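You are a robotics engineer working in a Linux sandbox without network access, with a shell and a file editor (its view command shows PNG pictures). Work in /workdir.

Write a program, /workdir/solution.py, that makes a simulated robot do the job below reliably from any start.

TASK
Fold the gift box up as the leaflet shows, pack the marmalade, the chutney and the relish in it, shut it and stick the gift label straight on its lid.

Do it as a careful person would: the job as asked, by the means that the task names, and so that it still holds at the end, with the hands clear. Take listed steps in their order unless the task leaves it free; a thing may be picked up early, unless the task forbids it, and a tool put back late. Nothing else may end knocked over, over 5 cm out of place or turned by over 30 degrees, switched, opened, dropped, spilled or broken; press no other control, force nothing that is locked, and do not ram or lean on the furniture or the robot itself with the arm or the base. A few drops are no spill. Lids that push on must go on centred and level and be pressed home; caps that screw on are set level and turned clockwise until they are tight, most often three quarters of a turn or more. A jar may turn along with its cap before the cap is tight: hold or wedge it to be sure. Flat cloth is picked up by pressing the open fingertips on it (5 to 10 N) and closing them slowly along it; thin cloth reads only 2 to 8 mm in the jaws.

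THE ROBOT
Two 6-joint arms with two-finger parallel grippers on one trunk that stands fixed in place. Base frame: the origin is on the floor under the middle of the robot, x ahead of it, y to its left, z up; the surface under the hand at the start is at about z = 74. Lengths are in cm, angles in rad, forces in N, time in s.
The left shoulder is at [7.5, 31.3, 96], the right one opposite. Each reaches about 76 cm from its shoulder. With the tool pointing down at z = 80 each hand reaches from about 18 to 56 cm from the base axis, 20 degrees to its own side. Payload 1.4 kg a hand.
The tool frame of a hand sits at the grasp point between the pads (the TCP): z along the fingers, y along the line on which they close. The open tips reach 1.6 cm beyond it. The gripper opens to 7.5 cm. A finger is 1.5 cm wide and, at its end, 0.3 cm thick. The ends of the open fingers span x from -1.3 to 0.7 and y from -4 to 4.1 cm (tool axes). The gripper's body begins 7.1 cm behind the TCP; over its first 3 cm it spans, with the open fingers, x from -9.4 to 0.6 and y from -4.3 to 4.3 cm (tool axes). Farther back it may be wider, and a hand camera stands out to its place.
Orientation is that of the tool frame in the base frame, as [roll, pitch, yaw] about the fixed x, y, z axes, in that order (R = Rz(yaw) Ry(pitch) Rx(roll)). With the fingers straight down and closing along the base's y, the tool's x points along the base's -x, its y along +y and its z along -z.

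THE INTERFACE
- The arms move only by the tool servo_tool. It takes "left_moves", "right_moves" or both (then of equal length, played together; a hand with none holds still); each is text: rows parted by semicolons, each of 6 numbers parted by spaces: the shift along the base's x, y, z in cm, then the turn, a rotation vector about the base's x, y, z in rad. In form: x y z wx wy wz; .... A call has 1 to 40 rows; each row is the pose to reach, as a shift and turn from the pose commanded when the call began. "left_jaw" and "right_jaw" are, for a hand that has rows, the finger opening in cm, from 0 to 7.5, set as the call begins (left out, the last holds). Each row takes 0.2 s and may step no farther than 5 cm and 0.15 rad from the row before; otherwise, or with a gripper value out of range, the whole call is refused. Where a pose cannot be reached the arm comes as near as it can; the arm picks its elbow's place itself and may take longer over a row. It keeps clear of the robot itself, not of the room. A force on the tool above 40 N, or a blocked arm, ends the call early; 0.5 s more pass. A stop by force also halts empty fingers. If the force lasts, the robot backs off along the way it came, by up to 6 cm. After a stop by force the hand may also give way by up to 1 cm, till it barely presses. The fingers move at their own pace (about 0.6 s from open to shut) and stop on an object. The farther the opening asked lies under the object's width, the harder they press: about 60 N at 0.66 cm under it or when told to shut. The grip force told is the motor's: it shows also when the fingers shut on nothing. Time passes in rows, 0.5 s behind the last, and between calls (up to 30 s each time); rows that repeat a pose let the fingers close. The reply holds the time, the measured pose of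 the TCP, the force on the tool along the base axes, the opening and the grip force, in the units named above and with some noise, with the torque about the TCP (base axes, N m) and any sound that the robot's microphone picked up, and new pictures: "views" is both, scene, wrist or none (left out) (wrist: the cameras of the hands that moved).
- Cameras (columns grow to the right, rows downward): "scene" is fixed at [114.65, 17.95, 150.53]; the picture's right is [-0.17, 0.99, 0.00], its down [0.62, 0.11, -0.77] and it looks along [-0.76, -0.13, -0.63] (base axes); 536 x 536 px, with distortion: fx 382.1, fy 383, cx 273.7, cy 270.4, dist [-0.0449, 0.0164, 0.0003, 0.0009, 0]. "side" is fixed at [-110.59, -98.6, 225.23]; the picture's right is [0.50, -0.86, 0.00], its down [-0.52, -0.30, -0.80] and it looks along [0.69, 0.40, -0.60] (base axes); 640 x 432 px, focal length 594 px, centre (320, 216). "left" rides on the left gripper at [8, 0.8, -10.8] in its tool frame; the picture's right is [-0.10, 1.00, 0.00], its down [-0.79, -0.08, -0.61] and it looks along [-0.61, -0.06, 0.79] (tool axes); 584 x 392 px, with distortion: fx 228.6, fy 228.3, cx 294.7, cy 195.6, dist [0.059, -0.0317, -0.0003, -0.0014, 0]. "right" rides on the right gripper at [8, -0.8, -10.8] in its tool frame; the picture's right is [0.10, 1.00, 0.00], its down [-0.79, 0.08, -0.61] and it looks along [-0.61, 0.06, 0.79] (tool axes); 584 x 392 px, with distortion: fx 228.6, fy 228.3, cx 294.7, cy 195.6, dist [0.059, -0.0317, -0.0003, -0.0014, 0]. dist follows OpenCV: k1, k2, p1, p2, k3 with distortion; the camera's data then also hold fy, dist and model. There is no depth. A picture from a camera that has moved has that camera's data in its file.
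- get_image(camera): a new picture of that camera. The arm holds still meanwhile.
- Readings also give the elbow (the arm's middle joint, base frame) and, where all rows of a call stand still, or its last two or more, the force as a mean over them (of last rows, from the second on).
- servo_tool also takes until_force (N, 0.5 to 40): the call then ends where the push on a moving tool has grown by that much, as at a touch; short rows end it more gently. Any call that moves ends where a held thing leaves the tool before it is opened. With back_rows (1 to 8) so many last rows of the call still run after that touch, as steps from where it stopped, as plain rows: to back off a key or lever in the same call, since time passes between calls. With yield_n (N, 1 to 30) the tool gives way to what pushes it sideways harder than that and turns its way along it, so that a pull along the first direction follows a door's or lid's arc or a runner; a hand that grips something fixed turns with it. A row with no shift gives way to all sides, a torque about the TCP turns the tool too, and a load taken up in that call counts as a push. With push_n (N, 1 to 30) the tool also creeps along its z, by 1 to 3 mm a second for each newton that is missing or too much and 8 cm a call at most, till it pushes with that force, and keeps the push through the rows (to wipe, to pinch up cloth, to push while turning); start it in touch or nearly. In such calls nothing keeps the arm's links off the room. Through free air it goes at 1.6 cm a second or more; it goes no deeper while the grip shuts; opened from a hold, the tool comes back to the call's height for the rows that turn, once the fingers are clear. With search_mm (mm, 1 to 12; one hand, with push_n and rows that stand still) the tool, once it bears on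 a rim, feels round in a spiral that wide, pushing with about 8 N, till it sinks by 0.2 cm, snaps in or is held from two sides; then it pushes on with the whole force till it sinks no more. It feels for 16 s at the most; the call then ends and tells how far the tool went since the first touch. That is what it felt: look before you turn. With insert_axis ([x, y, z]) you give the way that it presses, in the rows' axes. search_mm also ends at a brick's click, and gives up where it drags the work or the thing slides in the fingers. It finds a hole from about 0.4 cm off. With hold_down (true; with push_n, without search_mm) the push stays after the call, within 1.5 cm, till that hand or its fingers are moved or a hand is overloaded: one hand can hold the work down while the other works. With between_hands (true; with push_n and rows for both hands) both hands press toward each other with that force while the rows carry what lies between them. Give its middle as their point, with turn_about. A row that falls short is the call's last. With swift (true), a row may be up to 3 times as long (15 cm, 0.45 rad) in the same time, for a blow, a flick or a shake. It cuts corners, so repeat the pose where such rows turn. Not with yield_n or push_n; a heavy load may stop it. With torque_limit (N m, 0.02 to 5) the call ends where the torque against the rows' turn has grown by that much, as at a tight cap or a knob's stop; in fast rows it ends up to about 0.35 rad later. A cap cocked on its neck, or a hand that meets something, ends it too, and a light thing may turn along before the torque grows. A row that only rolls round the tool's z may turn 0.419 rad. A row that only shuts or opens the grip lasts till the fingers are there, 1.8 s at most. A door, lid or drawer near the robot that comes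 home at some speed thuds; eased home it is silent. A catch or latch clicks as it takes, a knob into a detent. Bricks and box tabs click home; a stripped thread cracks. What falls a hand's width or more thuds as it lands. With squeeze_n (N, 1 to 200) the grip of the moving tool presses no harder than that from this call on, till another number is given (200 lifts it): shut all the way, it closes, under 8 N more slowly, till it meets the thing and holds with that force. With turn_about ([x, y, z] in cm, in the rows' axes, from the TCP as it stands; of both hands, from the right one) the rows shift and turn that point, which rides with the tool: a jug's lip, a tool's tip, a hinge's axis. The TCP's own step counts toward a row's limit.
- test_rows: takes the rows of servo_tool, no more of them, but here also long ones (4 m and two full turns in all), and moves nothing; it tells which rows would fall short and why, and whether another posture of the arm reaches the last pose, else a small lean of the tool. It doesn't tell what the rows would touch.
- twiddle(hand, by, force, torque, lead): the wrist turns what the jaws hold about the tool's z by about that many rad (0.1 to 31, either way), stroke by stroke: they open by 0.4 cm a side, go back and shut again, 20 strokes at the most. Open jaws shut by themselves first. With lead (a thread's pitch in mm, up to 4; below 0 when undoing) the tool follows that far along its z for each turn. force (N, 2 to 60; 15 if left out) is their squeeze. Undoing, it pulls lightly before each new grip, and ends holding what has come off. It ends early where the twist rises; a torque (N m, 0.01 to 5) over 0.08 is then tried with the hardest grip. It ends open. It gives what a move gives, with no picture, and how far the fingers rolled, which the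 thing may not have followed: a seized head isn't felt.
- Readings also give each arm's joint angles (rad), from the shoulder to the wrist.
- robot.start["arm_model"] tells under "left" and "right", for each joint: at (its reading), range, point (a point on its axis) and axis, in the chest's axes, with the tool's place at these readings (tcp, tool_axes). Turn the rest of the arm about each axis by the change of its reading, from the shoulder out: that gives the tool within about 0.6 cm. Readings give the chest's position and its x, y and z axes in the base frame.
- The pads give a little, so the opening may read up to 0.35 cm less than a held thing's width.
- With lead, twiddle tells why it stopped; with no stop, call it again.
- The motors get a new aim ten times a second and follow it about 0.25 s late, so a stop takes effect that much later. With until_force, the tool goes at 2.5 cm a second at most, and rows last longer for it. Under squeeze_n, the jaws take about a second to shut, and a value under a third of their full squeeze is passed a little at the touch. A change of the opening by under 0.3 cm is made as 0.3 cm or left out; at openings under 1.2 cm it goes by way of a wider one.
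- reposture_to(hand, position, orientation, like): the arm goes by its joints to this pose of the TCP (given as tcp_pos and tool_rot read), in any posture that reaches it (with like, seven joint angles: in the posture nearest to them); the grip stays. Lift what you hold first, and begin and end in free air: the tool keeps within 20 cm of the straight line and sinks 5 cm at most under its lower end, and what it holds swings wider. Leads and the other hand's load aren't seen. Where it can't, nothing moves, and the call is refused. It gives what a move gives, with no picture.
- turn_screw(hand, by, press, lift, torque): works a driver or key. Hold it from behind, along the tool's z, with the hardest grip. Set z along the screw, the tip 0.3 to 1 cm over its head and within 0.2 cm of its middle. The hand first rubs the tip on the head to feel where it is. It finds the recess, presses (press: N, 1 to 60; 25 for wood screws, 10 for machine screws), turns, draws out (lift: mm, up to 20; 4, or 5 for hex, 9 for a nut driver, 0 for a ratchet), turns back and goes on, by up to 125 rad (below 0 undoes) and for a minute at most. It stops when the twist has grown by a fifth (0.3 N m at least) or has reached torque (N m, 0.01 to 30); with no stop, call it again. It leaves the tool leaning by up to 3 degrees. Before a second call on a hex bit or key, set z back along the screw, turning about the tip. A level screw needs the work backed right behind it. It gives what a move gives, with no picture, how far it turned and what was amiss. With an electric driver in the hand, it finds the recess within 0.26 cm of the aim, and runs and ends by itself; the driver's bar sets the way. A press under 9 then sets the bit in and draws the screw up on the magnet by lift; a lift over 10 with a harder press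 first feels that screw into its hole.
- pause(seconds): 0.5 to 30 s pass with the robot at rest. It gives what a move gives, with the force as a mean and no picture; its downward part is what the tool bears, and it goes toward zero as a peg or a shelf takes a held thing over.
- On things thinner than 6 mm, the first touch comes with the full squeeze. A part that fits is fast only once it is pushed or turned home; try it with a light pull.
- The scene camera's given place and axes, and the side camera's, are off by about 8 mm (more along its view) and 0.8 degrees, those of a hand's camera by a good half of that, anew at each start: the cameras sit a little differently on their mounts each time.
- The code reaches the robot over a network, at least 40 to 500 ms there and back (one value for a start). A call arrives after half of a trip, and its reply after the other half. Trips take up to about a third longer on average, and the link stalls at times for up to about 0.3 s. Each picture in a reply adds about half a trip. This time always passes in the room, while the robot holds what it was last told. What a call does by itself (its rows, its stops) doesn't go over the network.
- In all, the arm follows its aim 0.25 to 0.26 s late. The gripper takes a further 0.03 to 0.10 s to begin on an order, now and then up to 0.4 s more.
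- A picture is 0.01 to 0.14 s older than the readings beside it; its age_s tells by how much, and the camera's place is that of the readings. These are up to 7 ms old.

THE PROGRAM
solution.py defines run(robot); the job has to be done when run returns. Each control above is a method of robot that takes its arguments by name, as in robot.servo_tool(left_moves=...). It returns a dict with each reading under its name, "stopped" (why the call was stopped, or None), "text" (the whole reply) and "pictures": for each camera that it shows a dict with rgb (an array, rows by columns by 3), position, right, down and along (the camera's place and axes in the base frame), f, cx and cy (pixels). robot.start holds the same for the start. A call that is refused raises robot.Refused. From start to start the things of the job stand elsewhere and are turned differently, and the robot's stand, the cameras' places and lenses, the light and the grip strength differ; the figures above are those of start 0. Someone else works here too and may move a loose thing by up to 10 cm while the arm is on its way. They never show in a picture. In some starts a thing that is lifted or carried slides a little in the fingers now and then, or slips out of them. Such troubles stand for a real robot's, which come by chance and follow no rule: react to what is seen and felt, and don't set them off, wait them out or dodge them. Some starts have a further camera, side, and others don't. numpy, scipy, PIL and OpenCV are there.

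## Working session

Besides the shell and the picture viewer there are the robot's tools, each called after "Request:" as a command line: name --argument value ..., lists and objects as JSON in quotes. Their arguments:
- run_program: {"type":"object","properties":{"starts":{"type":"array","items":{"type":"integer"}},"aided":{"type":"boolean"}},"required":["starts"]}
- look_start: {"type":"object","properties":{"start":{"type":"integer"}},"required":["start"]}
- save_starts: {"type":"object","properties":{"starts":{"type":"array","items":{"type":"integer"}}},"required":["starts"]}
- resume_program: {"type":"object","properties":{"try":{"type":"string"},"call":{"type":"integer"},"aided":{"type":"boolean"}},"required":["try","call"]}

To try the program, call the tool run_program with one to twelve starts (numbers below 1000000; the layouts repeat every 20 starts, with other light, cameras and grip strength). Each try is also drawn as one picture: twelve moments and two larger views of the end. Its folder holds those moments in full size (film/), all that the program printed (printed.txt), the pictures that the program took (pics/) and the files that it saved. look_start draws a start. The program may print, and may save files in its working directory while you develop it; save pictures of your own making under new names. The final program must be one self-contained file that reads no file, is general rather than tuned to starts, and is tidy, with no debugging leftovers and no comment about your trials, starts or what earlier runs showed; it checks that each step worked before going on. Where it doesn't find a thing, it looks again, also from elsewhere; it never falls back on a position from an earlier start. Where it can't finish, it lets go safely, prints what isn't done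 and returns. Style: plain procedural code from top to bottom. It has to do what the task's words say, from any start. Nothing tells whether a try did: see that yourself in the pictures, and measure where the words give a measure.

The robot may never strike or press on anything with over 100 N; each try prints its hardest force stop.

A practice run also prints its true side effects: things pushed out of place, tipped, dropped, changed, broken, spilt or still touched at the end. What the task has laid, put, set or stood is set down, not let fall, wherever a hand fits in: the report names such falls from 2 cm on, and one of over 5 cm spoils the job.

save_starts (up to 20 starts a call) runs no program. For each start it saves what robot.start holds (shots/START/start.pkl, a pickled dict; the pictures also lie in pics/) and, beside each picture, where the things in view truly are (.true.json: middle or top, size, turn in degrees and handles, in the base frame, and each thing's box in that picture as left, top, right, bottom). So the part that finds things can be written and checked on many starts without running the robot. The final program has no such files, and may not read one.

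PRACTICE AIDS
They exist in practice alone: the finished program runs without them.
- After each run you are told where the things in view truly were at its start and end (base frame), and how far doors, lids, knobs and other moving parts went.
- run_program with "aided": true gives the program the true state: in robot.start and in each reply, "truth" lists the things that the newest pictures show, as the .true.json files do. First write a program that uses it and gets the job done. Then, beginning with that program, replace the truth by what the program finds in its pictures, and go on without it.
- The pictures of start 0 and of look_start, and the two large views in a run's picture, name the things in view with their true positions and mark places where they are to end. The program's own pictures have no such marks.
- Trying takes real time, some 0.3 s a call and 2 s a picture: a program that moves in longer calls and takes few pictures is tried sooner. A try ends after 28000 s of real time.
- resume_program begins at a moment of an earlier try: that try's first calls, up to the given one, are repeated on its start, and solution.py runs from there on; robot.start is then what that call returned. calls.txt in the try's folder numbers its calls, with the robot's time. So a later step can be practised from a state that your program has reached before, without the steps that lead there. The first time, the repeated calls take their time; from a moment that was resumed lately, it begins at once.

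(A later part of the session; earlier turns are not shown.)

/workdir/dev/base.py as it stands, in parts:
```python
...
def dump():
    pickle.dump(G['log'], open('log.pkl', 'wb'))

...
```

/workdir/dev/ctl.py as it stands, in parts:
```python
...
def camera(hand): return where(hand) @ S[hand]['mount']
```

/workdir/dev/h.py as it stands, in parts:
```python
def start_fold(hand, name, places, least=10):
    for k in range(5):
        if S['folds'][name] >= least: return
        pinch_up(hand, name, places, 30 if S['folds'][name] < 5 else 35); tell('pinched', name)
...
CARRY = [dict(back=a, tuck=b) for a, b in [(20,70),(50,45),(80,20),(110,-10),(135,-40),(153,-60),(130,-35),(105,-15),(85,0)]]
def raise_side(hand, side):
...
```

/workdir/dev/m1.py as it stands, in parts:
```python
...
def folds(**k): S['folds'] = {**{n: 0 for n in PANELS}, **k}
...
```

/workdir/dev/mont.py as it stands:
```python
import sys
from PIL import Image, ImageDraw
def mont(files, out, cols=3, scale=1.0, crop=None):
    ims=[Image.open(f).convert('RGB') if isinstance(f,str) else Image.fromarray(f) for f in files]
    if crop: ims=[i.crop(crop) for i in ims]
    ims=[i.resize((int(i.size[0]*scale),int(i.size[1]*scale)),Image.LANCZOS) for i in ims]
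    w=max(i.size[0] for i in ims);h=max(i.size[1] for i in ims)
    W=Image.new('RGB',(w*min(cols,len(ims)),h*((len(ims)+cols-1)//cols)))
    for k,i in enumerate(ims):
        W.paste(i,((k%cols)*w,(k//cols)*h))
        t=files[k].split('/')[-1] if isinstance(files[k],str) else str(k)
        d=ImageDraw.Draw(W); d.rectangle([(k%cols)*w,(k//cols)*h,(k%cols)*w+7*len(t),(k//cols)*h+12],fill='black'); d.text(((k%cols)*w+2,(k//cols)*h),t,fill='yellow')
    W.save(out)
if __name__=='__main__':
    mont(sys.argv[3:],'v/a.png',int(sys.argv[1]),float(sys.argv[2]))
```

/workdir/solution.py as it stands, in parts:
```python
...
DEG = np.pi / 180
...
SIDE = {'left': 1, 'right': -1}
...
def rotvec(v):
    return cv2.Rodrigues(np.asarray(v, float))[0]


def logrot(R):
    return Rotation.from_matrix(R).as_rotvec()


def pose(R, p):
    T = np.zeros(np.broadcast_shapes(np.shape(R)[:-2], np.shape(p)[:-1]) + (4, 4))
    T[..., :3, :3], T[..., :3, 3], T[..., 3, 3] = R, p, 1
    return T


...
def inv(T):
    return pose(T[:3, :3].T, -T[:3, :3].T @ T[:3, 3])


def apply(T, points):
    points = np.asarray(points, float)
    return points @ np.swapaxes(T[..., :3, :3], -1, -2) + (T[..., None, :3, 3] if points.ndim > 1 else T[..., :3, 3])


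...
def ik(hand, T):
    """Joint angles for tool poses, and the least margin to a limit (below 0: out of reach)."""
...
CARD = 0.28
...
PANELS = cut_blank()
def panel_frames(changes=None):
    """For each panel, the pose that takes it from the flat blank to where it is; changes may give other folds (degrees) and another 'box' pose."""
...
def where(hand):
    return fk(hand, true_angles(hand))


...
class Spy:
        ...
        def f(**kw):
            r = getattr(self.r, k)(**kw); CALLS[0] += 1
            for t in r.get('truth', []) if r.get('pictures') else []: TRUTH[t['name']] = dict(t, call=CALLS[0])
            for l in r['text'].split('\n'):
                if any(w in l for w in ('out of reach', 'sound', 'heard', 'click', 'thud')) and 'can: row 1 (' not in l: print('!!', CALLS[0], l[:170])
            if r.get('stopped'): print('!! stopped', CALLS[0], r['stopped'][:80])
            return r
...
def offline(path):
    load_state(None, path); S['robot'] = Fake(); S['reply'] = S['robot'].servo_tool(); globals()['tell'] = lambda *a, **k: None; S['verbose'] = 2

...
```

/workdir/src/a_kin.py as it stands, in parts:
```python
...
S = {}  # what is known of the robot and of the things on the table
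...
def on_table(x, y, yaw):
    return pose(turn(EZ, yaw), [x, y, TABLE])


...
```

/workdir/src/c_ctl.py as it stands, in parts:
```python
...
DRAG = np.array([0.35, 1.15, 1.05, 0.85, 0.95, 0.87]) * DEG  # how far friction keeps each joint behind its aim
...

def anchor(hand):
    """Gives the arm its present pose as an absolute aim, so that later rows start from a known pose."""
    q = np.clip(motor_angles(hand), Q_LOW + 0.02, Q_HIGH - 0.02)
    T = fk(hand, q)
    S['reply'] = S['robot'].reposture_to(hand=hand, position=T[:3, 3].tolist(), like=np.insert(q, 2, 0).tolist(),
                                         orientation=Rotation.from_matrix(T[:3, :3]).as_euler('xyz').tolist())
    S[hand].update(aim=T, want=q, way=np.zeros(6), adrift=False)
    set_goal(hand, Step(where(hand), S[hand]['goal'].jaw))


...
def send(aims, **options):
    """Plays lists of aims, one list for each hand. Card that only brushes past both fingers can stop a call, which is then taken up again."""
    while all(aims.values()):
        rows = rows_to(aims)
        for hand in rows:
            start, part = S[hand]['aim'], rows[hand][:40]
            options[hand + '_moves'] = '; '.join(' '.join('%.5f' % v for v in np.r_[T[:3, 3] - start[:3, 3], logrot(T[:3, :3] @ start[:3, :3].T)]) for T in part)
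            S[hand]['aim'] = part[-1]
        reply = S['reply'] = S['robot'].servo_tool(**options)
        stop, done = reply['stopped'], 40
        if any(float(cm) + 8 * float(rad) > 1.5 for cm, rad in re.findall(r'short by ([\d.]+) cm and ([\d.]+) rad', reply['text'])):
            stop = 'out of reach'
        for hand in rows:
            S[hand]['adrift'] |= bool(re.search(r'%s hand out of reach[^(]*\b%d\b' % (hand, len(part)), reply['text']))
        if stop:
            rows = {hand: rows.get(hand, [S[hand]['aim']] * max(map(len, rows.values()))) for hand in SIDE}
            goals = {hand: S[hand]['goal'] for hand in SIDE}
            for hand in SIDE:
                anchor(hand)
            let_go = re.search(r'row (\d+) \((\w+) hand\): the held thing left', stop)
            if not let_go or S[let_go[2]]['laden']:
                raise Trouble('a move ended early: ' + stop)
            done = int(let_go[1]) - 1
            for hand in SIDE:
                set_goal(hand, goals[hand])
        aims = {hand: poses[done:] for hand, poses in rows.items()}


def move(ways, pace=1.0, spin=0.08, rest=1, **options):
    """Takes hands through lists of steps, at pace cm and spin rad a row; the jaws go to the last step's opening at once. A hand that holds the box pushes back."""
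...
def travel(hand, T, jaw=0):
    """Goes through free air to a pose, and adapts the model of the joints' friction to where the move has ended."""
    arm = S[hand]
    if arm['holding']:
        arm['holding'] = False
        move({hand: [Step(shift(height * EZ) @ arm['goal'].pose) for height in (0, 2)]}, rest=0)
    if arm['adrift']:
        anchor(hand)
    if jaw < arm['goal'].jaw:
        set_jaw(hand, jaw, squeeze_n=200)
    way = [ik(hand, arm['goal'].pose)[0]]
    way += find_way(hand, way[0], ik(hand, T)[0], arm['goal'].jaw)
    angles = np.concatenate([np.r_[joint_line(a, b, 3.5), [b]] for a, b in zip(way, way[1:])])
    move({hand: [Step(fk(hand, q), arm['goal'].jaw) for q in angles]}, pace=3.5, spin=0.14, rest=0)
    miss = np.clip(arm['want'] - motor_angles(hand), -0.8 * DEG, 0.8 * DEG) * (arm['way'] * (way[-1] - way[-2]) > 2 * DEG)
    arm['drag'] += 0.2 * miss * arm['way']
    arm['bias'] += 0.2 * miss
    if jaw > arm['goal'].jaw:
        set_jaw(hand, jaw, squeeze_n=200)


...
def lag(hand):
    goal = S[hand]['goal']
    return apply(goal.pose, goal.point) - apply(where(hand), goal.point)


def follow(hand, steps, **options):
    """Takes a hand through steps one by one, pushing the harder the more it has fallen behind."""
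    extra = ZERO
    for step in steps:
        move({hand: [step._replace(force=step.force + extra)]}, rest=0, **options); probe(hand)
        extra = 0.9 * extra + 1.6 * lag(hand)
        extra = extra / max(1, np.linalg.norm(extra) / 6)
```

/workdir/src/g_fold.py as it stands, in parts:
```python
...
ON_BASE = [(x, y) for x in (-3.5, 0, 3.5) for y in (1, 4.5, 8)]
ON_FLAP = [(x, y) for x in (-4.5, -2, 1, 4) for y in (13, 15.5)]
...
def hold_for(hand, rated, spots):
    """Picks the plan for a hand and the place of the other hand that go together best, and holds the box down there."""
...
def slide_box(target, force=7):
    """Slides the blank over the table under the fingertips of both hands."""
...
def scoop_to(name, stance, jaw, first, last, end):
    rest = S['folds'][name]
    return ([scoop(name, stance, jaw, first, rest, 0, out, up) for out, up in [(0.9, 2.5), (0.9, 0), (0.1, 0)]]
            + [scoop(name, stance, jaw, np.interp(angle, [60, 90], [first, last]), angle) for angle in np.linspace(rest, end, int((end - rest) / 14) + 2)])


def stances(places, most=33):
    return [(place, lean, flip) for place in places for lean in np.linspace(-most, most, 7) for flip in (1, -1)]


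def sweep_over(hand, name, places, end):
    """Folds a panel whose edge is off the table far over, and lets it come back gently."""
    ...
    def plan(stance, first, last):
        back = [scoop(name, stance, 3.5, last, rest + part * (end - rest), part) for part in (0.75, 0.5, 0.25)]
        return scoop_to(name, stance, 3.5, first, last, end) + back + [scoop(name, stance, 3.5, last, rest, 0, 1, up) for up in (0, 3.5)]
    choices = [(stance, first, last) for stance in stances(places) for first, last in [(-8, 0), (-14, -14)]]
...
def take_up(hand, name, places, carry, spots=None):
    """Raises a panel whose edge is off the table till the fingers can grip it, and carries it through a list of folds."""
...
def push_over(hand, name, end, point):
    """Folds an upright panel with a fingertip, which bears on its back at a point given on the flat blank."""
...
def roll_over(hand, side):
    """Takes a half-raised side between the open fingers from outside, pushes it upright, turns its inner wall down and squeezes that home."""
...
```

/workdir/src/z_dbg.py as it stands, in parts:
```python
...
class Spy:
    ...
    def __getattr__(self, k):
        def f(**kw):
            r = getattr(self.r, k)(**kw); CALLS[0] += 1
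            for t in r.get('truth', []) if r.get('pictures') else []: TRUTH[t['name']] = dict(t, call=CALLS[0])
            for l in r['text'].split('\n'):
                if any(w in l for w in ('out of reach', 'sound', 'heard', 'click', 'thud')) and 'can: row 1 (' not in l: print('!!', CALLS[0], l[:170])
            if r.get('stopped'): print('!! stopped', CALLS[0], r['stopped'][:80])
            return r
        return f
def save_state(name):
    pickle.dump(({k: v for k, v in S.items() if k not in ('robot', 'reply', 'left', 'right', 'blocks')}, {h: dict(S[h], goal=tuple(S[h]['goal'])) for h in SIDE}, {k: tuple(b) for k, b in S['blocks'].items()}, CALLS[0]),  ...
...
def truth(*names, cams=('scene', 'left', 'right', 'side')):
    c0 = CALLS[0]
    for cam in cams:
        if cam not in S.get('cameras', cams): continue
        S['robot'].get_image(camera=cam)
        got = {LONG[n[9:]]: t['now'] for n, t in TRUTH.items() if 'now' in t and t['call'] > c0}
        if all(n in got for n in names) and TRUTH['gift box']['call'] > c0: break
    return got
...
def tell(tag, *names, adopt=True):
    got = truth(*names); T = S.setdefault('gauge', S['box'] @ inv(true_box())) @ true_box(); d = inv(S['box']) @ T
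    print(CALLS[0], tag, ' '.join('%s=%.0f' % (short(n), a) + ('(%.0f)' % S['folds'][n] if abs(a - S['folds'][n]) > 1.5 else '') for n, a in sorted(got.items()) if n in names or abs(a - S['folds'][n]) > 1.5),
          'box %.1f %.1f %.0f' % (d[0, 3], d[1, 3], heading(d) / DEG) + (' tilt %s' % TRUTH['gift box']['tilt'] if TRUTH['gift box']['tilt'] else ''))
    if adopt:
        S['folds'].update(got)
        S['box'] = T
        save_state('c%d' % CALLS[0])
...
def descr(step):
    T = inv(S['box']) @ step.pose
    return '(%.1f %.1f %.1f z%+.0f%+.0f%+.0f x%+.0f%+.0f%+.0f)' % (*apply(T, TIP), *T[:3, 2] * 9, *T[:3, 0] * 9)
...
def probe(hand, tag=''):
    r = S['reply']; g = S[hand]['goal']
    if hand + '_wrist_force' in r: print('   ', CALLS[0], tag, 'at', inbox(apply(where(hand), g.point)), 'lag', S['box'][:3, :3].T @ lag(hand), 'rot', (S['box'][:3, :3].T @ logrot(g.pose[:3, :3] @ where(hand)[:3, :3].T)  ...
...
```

View /workdir/v/a.png

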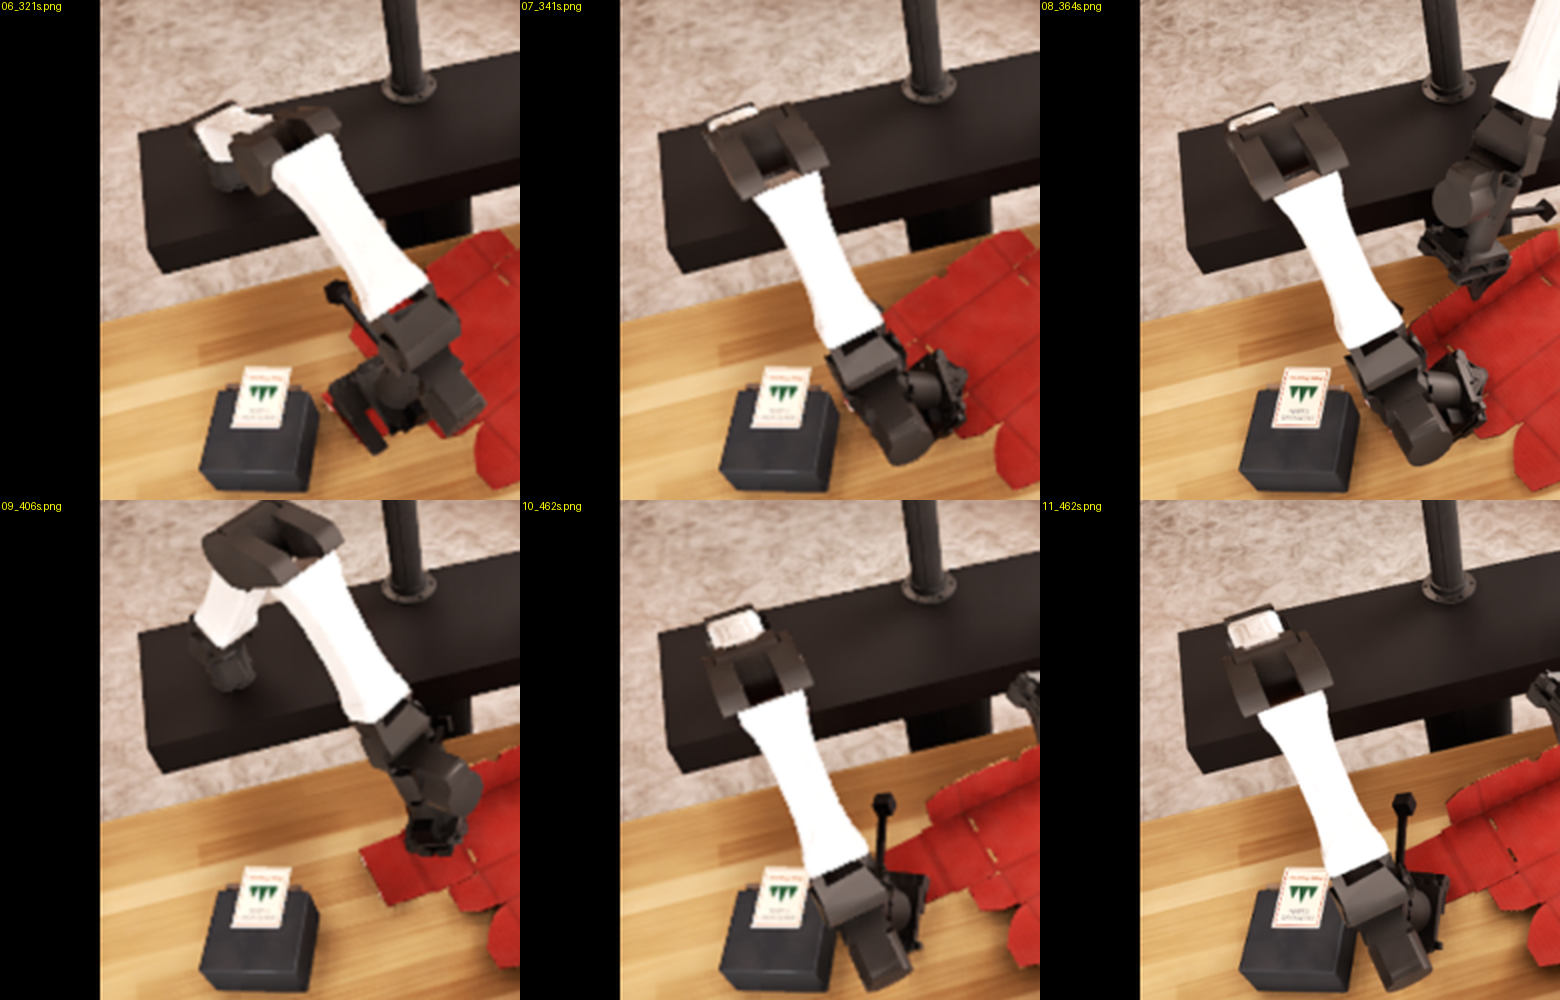

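```bash
cd /workdir; sed -i 's/for up in (0, 3.5)\]/for up in (0, 5)]/' src/g_fold.py; cat > dev/f3.py <<'E'
def job():
    h, name = 'left', 'front'
    st = (3, -33, 1)
    for st in stances([3]):
        steps = scoop_to(name, st, 3.5, -8, 0, 150)
        if descr(steps[1]).endswith('z+1-5-7 x+1+8-5)'): break
    print(st)
    hold_for(h, [(steps, 0)], ON_BASE)
    travel(h, steps[0].pose, 3.5); probe(h)
    for s in steps[1:]:
        move({h: [s]}, pace=0.4); probe(h, '%.0f %s f%s' % (s.folds[name], 'Fake' in str(S['robot']) or truth(name, cams=('left', 'scene')).get(name), (S['box'][:3, :3].T @ s.force).round(1)))
E
./go dev/f3.py 052_start9/c123 off
```

```text
(3, np.float64(33.0), 1)
  hold r 0.56 (3.6 -7.8 0.4 z+2+6-7 x-8+3+0) (-11.0 -3.5 0.9 z+1-5-7 x+1+8-5)
```

Request:
resume_program --try "052_start9" --call 123 --aided true

```text
start 9: the program ran to its end; ended at 359 s after 31 calls; force stops 0; side effects: jam box is still touched; jam box front is still touched; picture: runs/053_start9/film.png
truly, at the start (base frame, cm): gift box middle [35.3, 2.1, 74.1], turned -79.0 degrees; marmalade middle [43.5, 27.5, 76.7], turned 24.0 degrees; gift box inside top [35.7, 2.2, 74.3], turned -79.0 degrees; chutney middle [39.0, 34.4, 76.7], turned 33.0 degrees; relish middle [34.5, 41.2, 76.7], turned 42.0 degrees; gift label middle [41.8, -32.0, 81.5], turned -110.0 degrees; gift box front wall middle [26.6, 0.3, 74.1], turned to 0.0 degrees (shut 90.0, open 0.0); gift box right front ear middle [29.1, -11.4, 74.1], turned to -0.0 degrees (shut 90.0, open 0.0); gift box right outer wall middle [37.9, -10.8, 74.1], turned to -0.0 degrees (shut 90.0, open 0.0); gift box left front ear middle [24.3, 12.1, 74.1], turned to -0.0 degrees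 (shut 90.0, open 0.0); gift box right wall top middle [38.6, -14.3, 74.1], turned to 0.0 degrees (shut 90.0, open 0.0); gift box left inner wall middle [31.3, 21.9, 74.1], turned to 0.0 degrees (shut 90.0, open 0.0); gift box left outer wall middle [32.7, 14.9, 74.1], turned to -0.0 degrees (shut 90.0, open 0.0); gift box back wall middle [44.0, 3.8, 74.1], turned to -0.0 degrees (shut 90.0, open 0.0); gift box left wall top middle [32.0, 18.4, 74.1], turned to 0.0 degrees (shut 90.0, open 0.0); gift box right inner wall middle [39.3, -17.7, 74.1], turned to 0.0 degrees (shut 90.0, open 0.0)
truly, at the end (base frame, cm): gift box middle [36.2, -2.0, 74.1], turned -67.0 degrees; marmalade middle [43.5, 27.5, 76.7], turned 24.0 degrees; gift box inside top [36.5, -1.9, 74.3], turned -67.0 degrees; chutney middle [39.0, 34.4, 76.7], turned 33.0 degrees; relish middle [34.5, 41.2, 76.7], turned 42.0 degrees; gift label middle [41.8, -32.0, 81.5], turned -110.0 degrees; gift box front wall middle [32.4, -3.6, 77.0], turned to 118.8 degrees (shut 90.0, open 0.0); gift box right outer wall middle [41.3, -14.1, 74.2], turned to 0.0 degrees (shut 90.0, open 0.0); gift box right back ear middle [48.9, -9.6, 74.2], turned to 0.2 degrees (shut 90.0, open 0.0); gift box right front ear middle [37.1, -14.7, 76.9], turned to 0.0 degrees (shut 90.0, open 0.0); gift box right wall top middle [42.7, -17.4, 74.2], turned to 0.8 degrees (shut 90.0, open 0.0); gift box back wall middle [44.4, 1.5, 74.1], turned to 0.0 degrees (shut 90.0, open 0.0); gift box right inner wall middle [44.1, -20.6, 74.9], turned to 12.0 degrees (shut 90.0, open 0.0); gift box right lid wing middle [56.8, -5.3, 74.2], turned to 0.2 degrees (shut 90.0, open 0.0); gift box left front ear middle [27.6, 7.4, 76.9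], turned to 0.0 degrees (shut 90.0, open 0.0); gift box left outer wall middle [31.0, 10.0, 74.2], turned to 0.1 degrees (shut 90.0, open 0.0)
truly, parts that move: gift box front wall turns from 90 (shut) to 0 (open) degrees: 0 at the start, 0 to 118.8 on the way, 118.8 at the end; gift box right front ear turns from 90 (shut) to 0 (open) degrees: -0 at the start, -0 to -0 on the way, 0 at the end; gift box right outer wall turns from 90 (shut) to 0 (open) degrees: -0 at the start, -0.1 to 0.2 on the way, 0 at the end; gift box left front ear turns from 90 (shut) to 0 (open) degrees: -0 at the start, -0 to -0 on the way, 0 at the end; gift box right wall top turns from 90 (shut) to 0 (open) degrees: 0 at the start, -0.8 to 8.2 on the way, 0.8 at the end; gift box left inner wall turns from 90 (shut) to 0 (open) degrees: 0 at the start, 0 to 27.9 on the way, 6.1 at the end; gift box left outer wall turns from 90 (shut) to 0 (open) degrees: -0 at the start, -0.3 to 0.2 on the way, 0.1 at the end; gift box back wall turns from 90 (shut) to 0 (open) degrees: -0 at the start, -0 to -0 on the way, 0 at the end
(3, np.float64(33.0), 1)
    128  at [-11.3   -2.64   3.36] lag [ 0.   -0.86  0.03] rot [-0. -2.  0.] F [1. 4. 2.] gap 3.5 0.1
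    130 15 6.9 f[0. 0. 0.] at [-12.74  -2.76   1.01] lag [ 0.1  -0.24 -0.67] rot [ 0. -2.  1.] F [-1.  6.  4.] gap 3.5 0.1
    132 15 8.1 f[0. 0. 0.] at [-12.4   -2.91   1.09] lag [ 0.55 -0.09 -0.64] rot [ 0. -2.  1.] F [-2.  3.  4.] gap 3.5 0.1
    134 15 10.0 f[ 2.4  0.  -0.6] at [-11.81  -2.92   1.04] lag [ 0.06 -0.08 -0.57] rot [ 1. -1.  1.] F [-3.  2.  3.] gap 3.52 1.1
    136 28 10.2 f[2.4 0.  0.6] at [-11.79  -2.94   1.14] lag [ 0.57 -0.06  0.75] rot [ 1. -2.  1.] F [-5.  0. -2.] gap 3.52 1.3
    138 42 21.8 f[2.8 0.  1.7] at [-11.29  -2.96   2.44] lag [ 0.92 -0.04  0.71] rot [ 0. -2.  1.] F [-5.  1. -3.] gap 3.54 1.8
    140 56 29.5 f[2.7 0.  1.7] at [-10.93  -2.94   3.25] lag [ 1.69 -0.06  0.9 ] rot [ 0. -4.  2.] F [-6.  1. -3.] gap 3.54 2.8
    142 69 33.8 f[3.2 0.  1.2] at [-10.66  -2.8    3.51] lag [ 2.74 -0.2   0.84] rot [-0. -5.  3.] F [-9.  3. -2.] gap 3.56 3.5
    144 82 42.5 f[3.7 0.  0.5] at [-9.91 -2.8   4.3 ] lag [ 3.36 -0.2  -0.08] rot [ 0. -7.  3.] F [-12.   5.   3.] gap 3.58 4.3
    146 96 51.6 f[ 3.5  0.  -0.4] at [-9.22 -2.73  4.86] lag [ 3.87 -0.27 -0.49] rot [ 0. -8.  4.] F [-12.   5.   6.] gap 3.58 5.3
    148 110 58.1 f[ 3.  -0.  -1.1] at [-8.59 -2.7   5.23] lag [ 4.3  -0.3  -0.83] rot [ 0. -9.  4.] F [-12.   5.   7.] gap 3.58 5.5
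    150 123 96.0 f[ 2.5  0.  -1.6] at [-4.89 -2.78  4.54] lag [ 1.65 -0.22 -0.42] rot [ 1. -4.  2.] F [-6.  5.  4.] gap 3.52 1.5
    152 136 102.5 f[ 1.9  0.  -2. ] at [-4.52 -2.89  4.05] lag [ 2.15 -0.11 -0.61] rot [ 0. -5.  2.] F [-7.  4.  5.] gap 3.54 2.5
    154 150 118.7 f[ 1.3  0.  -2.3] at [-3.78 -2.91  3.35] lag [ 2.09 -0.09 -0.77] rot [ 1. -5.  2.] F [-6.  5.  8.] gap 3.52 2.3
```

```bash
cd /workdir; ls runs/053_start9/pics/*.png | xargs -n1 basename | tr '\n' ' '; cat runs/053_start9/pics/$(ls runs/053_start9/pics | grep 'left.json' | head -1) | tr -d ' \n' | cut -c1-700; python3 - <<'E'
from solution import *
offline('052_start9/c123')
for h in SIDE: print(S[h]['offset']/DEG, S[h]['mount'][:3,3], S[h]['flex']/DEG, S[h]['drag']/DEG, S[h]['bias']/DEG)
print(S.keys())
E
```

```text
160_scene.png 168_left.png 170_left.png 172_left.png 174_left.png 176_left.png 178_left.png 180_left.png 182_left.png 184_left.png 186_left.png 188_left.png 191_left.png 193_left.png {"position":[22.42,2.95,81.33],"right":[0.9379,0.3164,0.1417],"down":[-0.0084,-0.3876,0.9217],"along":[0.3466,-0.8658,-0.3609],"f":228.6,"cx":294.7,"cy":195.6,"fy":228.3,"dist":[0.059,-0.0317,-0.0003,-0.0014,0],"model":"radial","age_s":0.037}
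[ 1.22 -1.81  0.01 -1.87  0.43 -1.41] [  7.76   0.94 -10.67] [0.   0.11 0.07 0.54 0.36 0.  ] [ 0.03  0.15 -0.37  0.11  0.79  1.43] [ 0.34  0.13 -0.65  0.5   0.58 -0.93]
[-1.23 -1.46  0.15  1.25  0.99 -0.09] [  8.6   -0.76 -11.19] [0.   0.1  0.07 0.52 0.35 0.  ] [0.3  1.13 0.89 0.88 0.97 0.89] [ 0.04 -0.17 -0.18  0.09 -0.06 -0.1 ]
dict_keys(['box', 'folds', 'gauge', 'blocks', 'left', 'right', 'robot', 'reply', 'verbose'])
```

```bash
cd /workdir; cat > src/d_cam.py <<'E'
# ---------------------------------------------------------------- cameras

View = namedtuple('View', 'rgb pose lens dist name')


def camera_pose(picture):
    return pose(np.array([picture['right'], picture['down'], picture['along']]).T, picture['position'])


def view_of(name, picture):
    """A picture with the best known pose of its camera."""
    lens = np.array([[picture['f'], 0, picture['cx']], [0, picture.get('fy', picture['f']), picture['cy']], [0, 0, 1]])
    T = where(name) @ S[name]['mount'] if name in SIDE else S['cameras'][name]
    return View(np.asarray(picture['rgb']), T, lens, np.array(picture.get('dist', np.zeros(5)), float), name)


def look(name):
    S['reply'] = S['robot'].get_image(camera=name)
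    return view_of(name, S['reply']['pictures'][name])


def project(view, points):
    x, y, z = np.moveaxis(apply(inv(view.pose), points), -1, 0)
    x, y = x / np.maximum(z, 0.01), y / np.maximum(z, 0.01)
    k1, k2, p1, p2, k3 = view.dist
    r2 = np.minimum(x * x + y * y, 2.6)
    scale = 1 + k1 * r2 + k2 * r2 ** 2 + k3 * r2 ** 3
    bent = np.stack([x * scale + 2 * p1 * x * y + p2 * (r2 + 2 * x * x), y * scale + p1 * (r2 + 2 * y * y) + 2 * p2 * x * y], -1)
    return np.where((x * x + y * y < 9)[..., None], bent * np.diag(view.lens)[:2] + view.lens[:2, 2], -999)


def rays(view, pixels):
    straight = cv2.undistortPoints(np.reshape(pixels, (-1, 1, 2)).astype(float), view.lens, view.dist)[:, 0]
    return np.c_[straight, np.ones(len(straight))] @ view.pose[:3, :3].T


def on_level(view, pixels, z):
    way = rays(view, pixels)
    return view.pose[:3, 3] + way * (z - view.pose[2, 3]) / way[:, 2:]


def in_picture(view, pixels, border=3):
    return ((pixels > border) & (pixels < np.array(view.rgb.shape[1::-1]) - border)).all(-1)


def sample(image, pixels):
    """An image's values at an array of places, rows by columns by 2."""
    return cv2.remap(image, (pixels - 0.5).astype(np.float32), None, cv2.INTER_LINEAR, borderMode=cv2.BORDER_REPLICATE)

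E
cat > dev/o.py <<'E'
"""offline helpers for the new code base: exec(open('dev/o.py').read())"""
import sys, json, glob, pickle
sys.path.insert(0, '/workdir/dev')
from mont import mont
from PIL import Image
import solution as s
from solution import *
def start(i): return pickle.load(open(f'/workdir/shots/{i}/start.pkl', 'rb'))
def read_pose(r, h): return pose(Rotation.from_euler('xyz', r[h + '_tool_rot']).as_matrix(), r[h + '_tcp_pos'])
def file_view(f):
    p = json.load(open(f[:-3] + 'json')); p['rgb'] = np.array(Image.open(f).convert('RGB')); name = f[:-4].split('_')[-1]
    if name in SIDE:
        st = start(0); C = camera_pose(p); C[:3, :3] = rotvec(logrot(C[:3, :3]))
        S['reply'][name + '_joint angles'] = np.insert(ik(name, C @ inv(inv(read_pose(st, name)) @ camera_pose(st['pictures'][name])))[0], 2, 0)
    else: S.setdefault('cameras', {}).setdefault(name, camera_pose(p))
    return view_of(name, p)
def wire(im, v, pts, k=1, col=(0, 255, 0)):
    pts = np.r_[pts, pts[:1]]
    for a, b in zip(pts, pts[1:]):
        uv = project(v, np.linspace(a, b, 12)); uv = uv[uv[:, 0] > -900] * k - .5
        if len(uv) > 1: cv2.polylines(im, [np.round(uv * 16).astype(np.int32)], False, col, 1, cv2.LINE_AA, 4)
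def overlay(v, k=1, changes=None):
    im = cv2.resize(v.rgb, None, fx=k, fy=k, interpolation=cv2.INTER_CUBIC)
    for n, T in panel_frames(changes).items(): wire(im, v, apply(T, np.c_[PANELS[n].corners, [CARD] * len(PANELS[n].corners)]), k)
    return im
E
./go dev/f3.py 052_start9/c123; python3 - <<'E'
exec(open('dev/o.py').read())
offline('052_start9/c123')
ims=[]
for n,a in [(168,6.9),(174,10.2),(180,33.8),(186,58)]:
    v=file_view('runs/053_start9/pics/%d_left.png'%n); im=overlay(v,2,{'front':a})
    for sg in (1,-1): wire(im,v,apply(where('left'),[[.6,sg*1.75,1.6],[-.6,sg*1.75,1.6],[-2,sg*1.75,0],[.6,sg*1.75,0]]),2,(0,255,255))
    ims.append(im)
mont(ims,'v/a.png',2,1,(250,250,1000,700))
E
```

```text
(no output)
```

View /workdir/v/a.png

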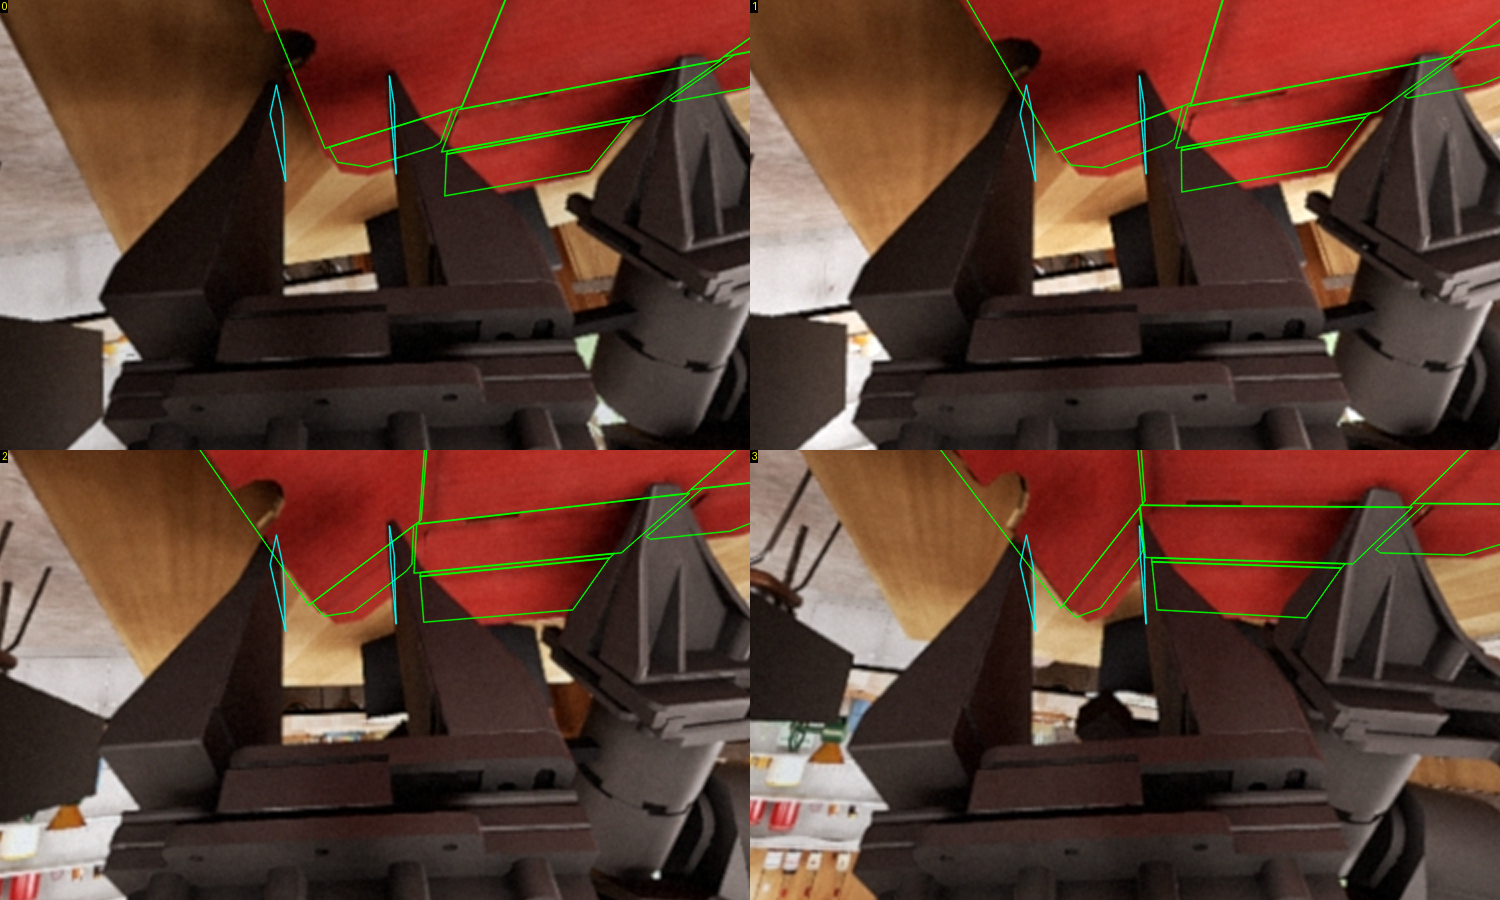

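```bash
cd /workdir; python3 - <<'E'
exec(open('dev/o.py').read())
import re
for f in ['runs/027_start9/new.pkl']+sorted(glob.glob('runs/04[678]*/c*.pkl'),key=lambda f:(f[:9],int(re.findall(r'c(\d+)',f)[0])))+glob.glob('runs/051*/c116.pkl'):
    a=pickle.load(open(f,'rb')); print(f[5:],a[1]['left']['drag']/DEG,a[1]['left']['bias']/DEG,a[0]['folds']['front'])
E
cat runs/048_start9/printed.txt | cut -c1-150
```

```text
027_start9/new.pkl [0.43 1.19 0.87 1.03 1.18 0.9 ] [-0.   -0.3   0.02 -0.06 -0.29  0.04] 0.0
046_start9/c129.pkl [0.44 1.17 0.76 1.04 1.27 0.62] [ 0.01 -0.29  0.06 -0.31 -0.25  0.02] 13.2
047_start9/c71.pkl [0.43 1.1  0.76 0.82 1.19 0.84] [ 0.   -0.39  0.07 -0.05 -0.26  0.02] 0.6
048_start9/c20.pkl [0.43 1.19 0.87 1.03 1.18 0.9 ] [-0.   -0.3   0.02 -0.06 -0.29  0.04] 0.0
048_start9/c27.pkl [0.42 1.14 0.81 1.   1.07 0.92] [-0.01 -0.35 -0.04 -0.04 -0.17  0.06] 0.0
048_start9/c36.pkl [0.36 1.2  0.85 0.99 1.05 0.96] [-0.07 -0.29 -0.08 -0.06 -0.19  0.01] 2.4
048_start9/c43.pkl [0.38 1.2  0.81 0.95 1.17 0.89] [-0.05 -0.29 -0.12 -0.02 -0.07 -0.05] 7.3
048_start9/c50.pkl [0.4  1.2  0.75 0.91 1.2  0.89] [-0.03 -0.28 -0.17  0.02 -0.04 -0.06] 15.0
048_start9/c58.pkl [0.24 1.04 0.59 1.07 1.04 1.05] [ 0.13 -0.44 -0.01 -0.14  0.12 -0.22] 15.0
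048_start9/c66.pkl [0.15 0.88 0.43 0.91 0.88 1.05] [ 0.21 -0.6   0.15 -0.3   0.28 -0.22] 15.0
048_start9/c70.pkl [0.15 0.88 0.43 0.91 0.88 1.05] [ 0.21 -0.6   0.15 -0.3   0.28 -0.22] 15.0
048_start9/c77.pkl [0.31 0.72 0.27 0.75 1.04 0.89] [ 0.37 -0.44 -0.01 -0.14  0.44 -0.38] 22.5
051_start9/c116.pkl [0.2  0.4  0.27 0.75 0.88 0.71] [ 0.57 -0.87 -0.01  0.18  0.6  -0.84] 46.3
20 start  box 0.0 0.0 0
27 dragged  box 0.4 0.0 -1
  gaps 7.06 5.60 foot -0.25
36 pinched front=2(7) box 0.1 -0.0 0
  gaps 7.32 5.60 foot -0.38
43 pinched front=7 box 0.1 -0.0 0
  gaps 7.14 6.08 foot -0.25
50 pinched front=15 box 0.2 0.0 1
  gaps 5.82 5.56 foot 0.18
58 pinched tuck=7 box 0.1 -0.0 -0
  gaps 5.68 5.54 foot 0.25
66 pinched tuck=15 box 0.0 0.0 0
70 held  box 0.0 0.0 0
75 top lag 6.2 front=31(15) box 3.8 -0.3 -10
77 swept front=22(82) box 3.8 -0.3 -10
  raise the tuck l -8.26
  tight: step 17 of 23 limit[ 0.6 -0.1  2.6  0.1  1.2  2.4]#0 -7.92
TROUBLE the left hand has no room to raise the tuck
```

```bash
cd /workdir; python3 - <<'E'
p='src/c_ctl.py'; s=open(p).read()
s=s.replace("""        for hand in rows:
            S[hand]['adrift'] |= bool(re.search(r'%s hand out of reach[^(]*\\b%d\\b' % (hand, len(part)), reply['text']))
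""","")
s=s.replace(", adrift=False)",")").replace("    if arm['adrift']:\n        anchor(hand)\n","    anchor(hand)\n")
s=s.replace("""    arm['drag'] += 0.2 * miss * arm['way']
    arm['bias'] += 0.2 * miss
""","""    arm['drag'] = np.clip(arm['drag'] + 0.15 * miss * arm['way'], 0.5 * DRAG, 1.7 * DRAG)
    arm['bias'] = np.clip(arm['bias'] + 0.15 * miss, -0.5 * DEG, 0.5 * DEG)
    if np.linalg.norm(lag(hand)) > 0.6: probe(hand, 'travel')
""")
assert 'adrift' not in s
open(p,'w').write(s)
import pickle
a=pickle.load(open('runs/048_start9/c66.pkl','rb')); b=pickle.load(open('runs/048_start9/c50.pkl','rb'))
for k in ('drag','bias'): a[1]['left'][k]=b[1]['left'][k]
pickle.dump(a,open('runs/048_start9/c66.pkl','wb'))
E
cat > dev/f1.py <<'E'
def job():
    start_fold('left', 'left inner', [-1, 0, 1]); start_fold('right', 'right inner', [-1, 0, 1])
    sweep_over('left', 'front', [-6, -3, 3], 148); tell('swept', 'front')
    take_up('left', 'tuck', [0, 3, 5.5], CARRY, ON_FLAP); S['folds'].update(back=78, tuck=-10); tell('scooped', 'back', 'lid', 'tuck', 'front')
    slide_box(on_table(39, -4, 0)); tell('slid', 'back', 'front')
    for h, s in SIDE.items():
        push_over(h, h + ' front ear', 150, (-8.3, s * 13.7)); tell('pushed', h + ' front ear', 'front', 'back')
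        push_over(h, h + ' back ear', 150, (8.3, s * 13.7)); tell('pushed', h + ' back ear', 'back', 'front')
E
time ./go dev/f1.py 048_start9/c66 off | tail -9
```

```text
  pinch the left inner l 0.50 (0.4 20.0 0.4 z-1-0-9 x-9+0+1) (0.4 19.9 1.3 z-1+2-9 x-9-0+1) (0.4 19.5 2.2 z-1+4-8 x-9-0+1)Traceback (most recent call last):
  File "<string>", line 4, in <module>
    try: s.job()
         ~~~~~^^
  File "/workdir/solution.py", line 979, in job
    start_fold('left', 'left inner', [-1, 0, 1]); start_fold('right', 'right inner', [-1, 0, 1])
    ~~~~~~~~~~^^^^^^^^^^^^^^^^^^^^^^^^^^^^^^^^^^
  File "/workdir/solution.py", line 965, in start_fold
    pinch_up(hand, name, places, 30 if S['folds'][name] < 5 else 35); tell('pinched', name)
    ~~~~~~~~^^^^^^^^^^^^^^^^^^^^^^^^^^^^^^^^^^^^^^^^^^^^^^^^^^^^^^^^
  File "/workdir/solution.py", line 708, in pinch_up
    travel(hand, steps[0].pose, jaw)
    ~~~~~~^^^^^^^^^^^^^^^^^^^^^^^^^^
  File "/workdir/solution.py", line 511, in travel
    anchor(hand)
    ~~~~~~^^^^^^
  File "/workdir/solution.py", line 413, in anchor
    S['reply'] = S['robot'].reposture_to(hand=hand, position=T[:3, 3].tolist(), like=np.insert(q, 2, 0).tolist(),
                 ^^^^^^^^^^^^^^^^^^^^^^^
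AttributeError: 'Fake' object has no attribute 'reposture_to'

real	0m1.139s
user	0m1.260s
sys	0m0.156s
```

Request:
resume_program --try "048_start9" --call 66 --aided true

```text
start 9: the program ran to its end; ended at 585 s after 153 calls; force stops 0; side effects: jam box is still touched; picture: runs/054_start9/film.png
truly, at the start (base frame, cm): gift box middle [35.3, 2.1, 74.1], turned -79.0 degrees; marmalade middle [43.5, 27.5, 76.7], turned 24.0 degrees; gift box inside top [35.7, 2.2, 74.3], turned -79.0 degrees; chutney middle [39.0, 34.4, 76.7], turned 33.0 degrees; relish middle [34.5, 41.2, 76.7], turned 42.0 degrees; gift label middle [41.8, -32.0, 81.5], turned -110.0 degrees; gift box front wall middle [26.6, 0.3, 74.1], turned to 0.0 degrees (shut 90.0, open 0.0); gift box right front ear middle [29.1, -11.4, 74.1], turned to -0.0 degrees (shut 90.0, open 0.0); gift box right outer wall middle [37.9, -10.8, 74.1], turned to -0.0 degrees (shut 90.0, open 0.0); gift box left front ear middle [24.3, 12.1, 74.1], turned to -0.0 degrees (shut 90.0, open 0.0); gift box right wall top middle [38.6, -14.3, 74.1], turned to 0.0 degrees (shut 90.0, open 0.0); gift box left inner wall middle [31.3, 21.9, 74.1], turned to 0.0 degrees (shut 90.0, open 0.0); gift box left outer wall middle [32.7, 14.9, 74.1], turned to -0.0 degrees (shut 90.0, open 0.0); gift box back wall middle [44.0, 3.8, 74.1], turned to -0.0 degrees (shut 90.0, open 0.0); gift box left wall top middle [32.0, 18.4, 74.1], turned to 0.0 degrees (shut 90.0, open 0.0); gift box right inner wall middle [39.3, -17.7, 74.1], turned to 0.0 degrees (shut 90.0, open 0.0)
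truly, at the end (base frame, cm): gift box middle [38.2, -2.5, 74.1], turned -84.0 degrees; marmalade middle [43.5, 27.5, 76.7], turned 24.0 degrees; gift box inside top [38.6, -2.5, 74.3], turned -84.0 degrees; chutney middle [39.0, 34.4, 76.7], turned 33.0 degrees; relish middle [34.5, 41.2, 76.7], turned 42.0 degrees; gift label middle [41.8, -32.0, 81.5], turned -110.0 degrees; gift box right back ear middle [45.1, -11.9, 78.1], turned to 76.9 degrees (shut 90.0, open 0.0); gift box front wall middle [31.2, -3.3, 77.0], turned to 64.1 degrees (shut 90.0, open 0.0); gift box right outer wall middle [39.6, -15.6, 74.1], turned to -0.0 degrees (shut 90.0, open 0.0); gift box right wall top middle [40.0, -19.1, 74.2], turned to 0.4 degrees (shut 90.0, open 0.0); gift box right front ear middle [34.5, -13.1, 78.0], turned to 76.2 degrees (shut 90.0, open 0.0); gift box right inner wall middle [40.3, -22.5, 75.1], turned to 15.9 degrees (shut 90.0, open 0.0); gift box left front ear middle [31.3, 8.4, 77.6], turned to 33.2 degrees (shut 90.0, open 0.0); gift box right lid wing middle [52.5, -12.2, 83.5], turned to 0.0 degrees (shut 90.0, open 0.0); gift box back wall middle [46.0, -1.7, 76.6], turned to 49.2 degrees (shut 90.0, open 0.0); gift box left outer wall middle [36.9, 10.5, 74.2], turned to 0.0 degrees (shut 90.0, open 0.0)
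truly, parts that move: gift box front wall turns from 90 (shut) to 0 (open) degrees: 0 at the start, 0 to 138 on the way, 64.1 at the end; gift box right front ear turns from 90 (shut) to 0 (open) degrees: -0 at the start, -5.8 to 144.3 on the way, 76.2 at the end; gift box right outer wall turns from 90 (shut) to 0 (open) degrees: -0 at the start, -0.1 to 0.3 on the way, -0 at the end; gift box left front ear turns from 90 (shut) to 0 (open) degrees: -0 at the start, -5.8 to 34.7 on the way, 33.2 at the end; gift box right wall top turns from 90 (shut) to 0 (open) degrees: 0 at the start, -1.3 to 3.5 on the way, 0.4 at the end; gift box left inner wall turns from 90 (shut) to 0 (open) degrees: 0 at the start, -0.1 to 43.8 on the way, 16.3 at the end; gift box left outer wall turns from 90 (shut) to 0 (open) degrees: -0 at the start, -0.1 to -0 on the way, 0 at the end; gift box back wall turns from 90 (shut) to 0 (open) degrees: -0 at the start, -0 to 111.4 on the way, 49.2 at the end
  gaps 7.06 5.52 foot -0.43
74 pinched li=2(7) box -0.0 -0.1 0
  gaps 7.16 5.98 foot -0.48
82 pinched li=10 box 0.1 -0.3 0
  gaps 7.08 6.28 foot -0.53
90 pinched li=16 box 0.0 0.0 0
  gaps 7.20 5.34 foot -0.66
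99 pinched ri=-0(7) box 0.1 0.1 0
  gaps 7.12 6.24 foot -0.63
107 pinched ri=8 box 0.0 0.3 0
  gaps 7.16 5.16 foot -0.56
115 pinched ri=10(15) box -0.2 -0.2 1
  gaps 7.36 6.54 foot -0.83
123 pinched ri=16 box 0.0 0.3 0
    132  at [-9.95 -2.92  4.34] lag [ 1.95 -0.08  0.  ] rot [-0. -3.  2.] F [-9.  6.  2.] gap 3.56 3.8
    133  at [-6.14 -3.61  5.15] lag [-0.52  0.61 -0.91] rot [2. 0. 0.] F [-6.  5.  3.] gap 3.52 1.7
    134  at [-4.34 -3.69  4.84] lag [-1.09  0.69 -0.48] rot [ 2.  3. -1.] F [-7.  4.  3.] gap 3.52 1.5
    135  at [-4.45 -3.06  4.32] lag [0.05 0.06 0.09] rot [0. 0. 0.] F [-6.  2.  4.] gap 3.52 1.5
    136  at [-4.37 -2.61  3.96] lag [ 1.02 -0.39  0.23] rot [-1. -2.  1.] F [-7.  3.  4.] gap 3.52 2.2
    137  at [-2.94 -2.69  3.28] lag [ 0.46 -0.31  0.26] rot [-1. -1.  0.] F [-7.  2.  4.] gap 3.52 1.7
    138  at [-2.74 -2.73  3.03] lag [ 0.96 -0.27 -0.3 ] rot [-0. -2.  1.] F [-9.  6.  8.] gap 3.54 3.0
    139  at [-2.59 -2.74  2.92] lag [ 0.81 -0.26 -0.19] rot [-1. -2.  0.] F [-10.   7.   8.] gap 3.56 3.4
140 top lag 0.9 front=138(15) lfe=-6(-0) rfe=-6(-0) box 0.1 0.1 -1
142 swept front=74(79) box 0.1 0.1 -1
  grip 0.2
168 scooped back=69(78) lid=6(-0) rbe=-8(0) tuck=-7(-10) box -0.1 0.1 1
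182 slid  box -0.8 0.5 5
189 top lag 0.3 back=63(69) front=69(74) lfe=35(-1) box 0.0 0.0 -0
191 pushed back=63(69) front=68(74) lfe=25(81) box 0.0 0.0 -0
195 top lag 0.6 back=56(63) lbe=150(-1) lfe=33(25) box 0.0 0.0 0
197 pushed back=56(63) front=68 lbe=78(81) lfe=33(25) box 0.0 0.0 0
207 top lag 0.8 front=65(68) rfe=144(-1) box 0.0 0.1 -0
209 pushed back=56 front=64(68) rfe=76(81) box 0.0 0.1 -0
  push 0 r 0.14
217 top lag 0.9 back=49(56) rbe=144(-8) box 0.0 0.0 0
219 pushed back=49(56) front=64 rbe=77(81) box 0.0 0.0 0
```

```bash
cd /workdir; python3 - <<'E'
p='src/z_dbg.py'; s=open(p).read()
s=s.replace("        return r\ndef offline","        return r\n    def reposture_to(self, **kw): CALLS[0] += 1; return S['reply']\ndef offline")
open(p,'w').write(s)
p='src/c_ctl.py'; s=open(p).read()
s=s.replace("rest=0, **options); probe(hand)","rest=0, **options)")
open(p,'w').write(s)
E
cat > dev/f2.py <<'E'
def job():
    push_over('left', 'left front ear', 150, (-8.3, 13.5)); tell('pushed', 'left front ear', 'front', 'back')
    push_over('left', 'front', 97, (-10.5, 5)); tell('pushed', 'front', 'back')
    push_over('left', 'back', 97, (11.5, 7)); tell('pushed', 'front', 'back')
    raise_side('left', 'left'); S['folds'].update({'left outer': 40, 'left inner': 50}); tell('raised', 'left outer', 'left top', 'left inner')
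    roll_over('left', 'left'); tell('rolled', 'left outer', 'left top', 'left inner', 'front', 'back')
E
time ./go dev/f2.py 054_start9/c219 off
```

```text
  push 0 l 0.60 (-5.3 13.1 3.1 z+2-5-7 x-7-5+2) (-3.1 9.3 4.1 z+2-5-7 x-7-5+2) (-4.4 6.2 3.5 z+2-5-7 x-7-5+2)
  hold r 0.55 (0.1 -0.9 0.4 z+2+3-8 x-9+1-2) (-4.3 12.4 3.5 z+2-5-7 x-7-5+2)
  push 0 l 0.75 (-8.2 5.0 4.0 z+5-0-8 x+1+9+0) (-6.9 5.0 4.6 z+5-0-8 x+1+9+0) (-5.5 5.0 4.8 z+5-0-8 x+1+9+0)
  hold r 0.49 (-0.0 -0.9 0.4 z-1+5-7 x-5-6-4) (-6.9 5.0 4.6 z+5-0-8 x+1+9+0)
  push -1 l -11.84 (10.2 9.6 3.7 z-0-1-9 x-9+1+0) (7.3 9.4 4.7 z-2-3-8 x-9+1+2) (5.7 9.4 4.9 z-2-3-8 x-9+1+2)
TROUBLE the left hand has no room to fold the back
real	0m9.024s
user	0m10.313s
sys	0m0.357s
```

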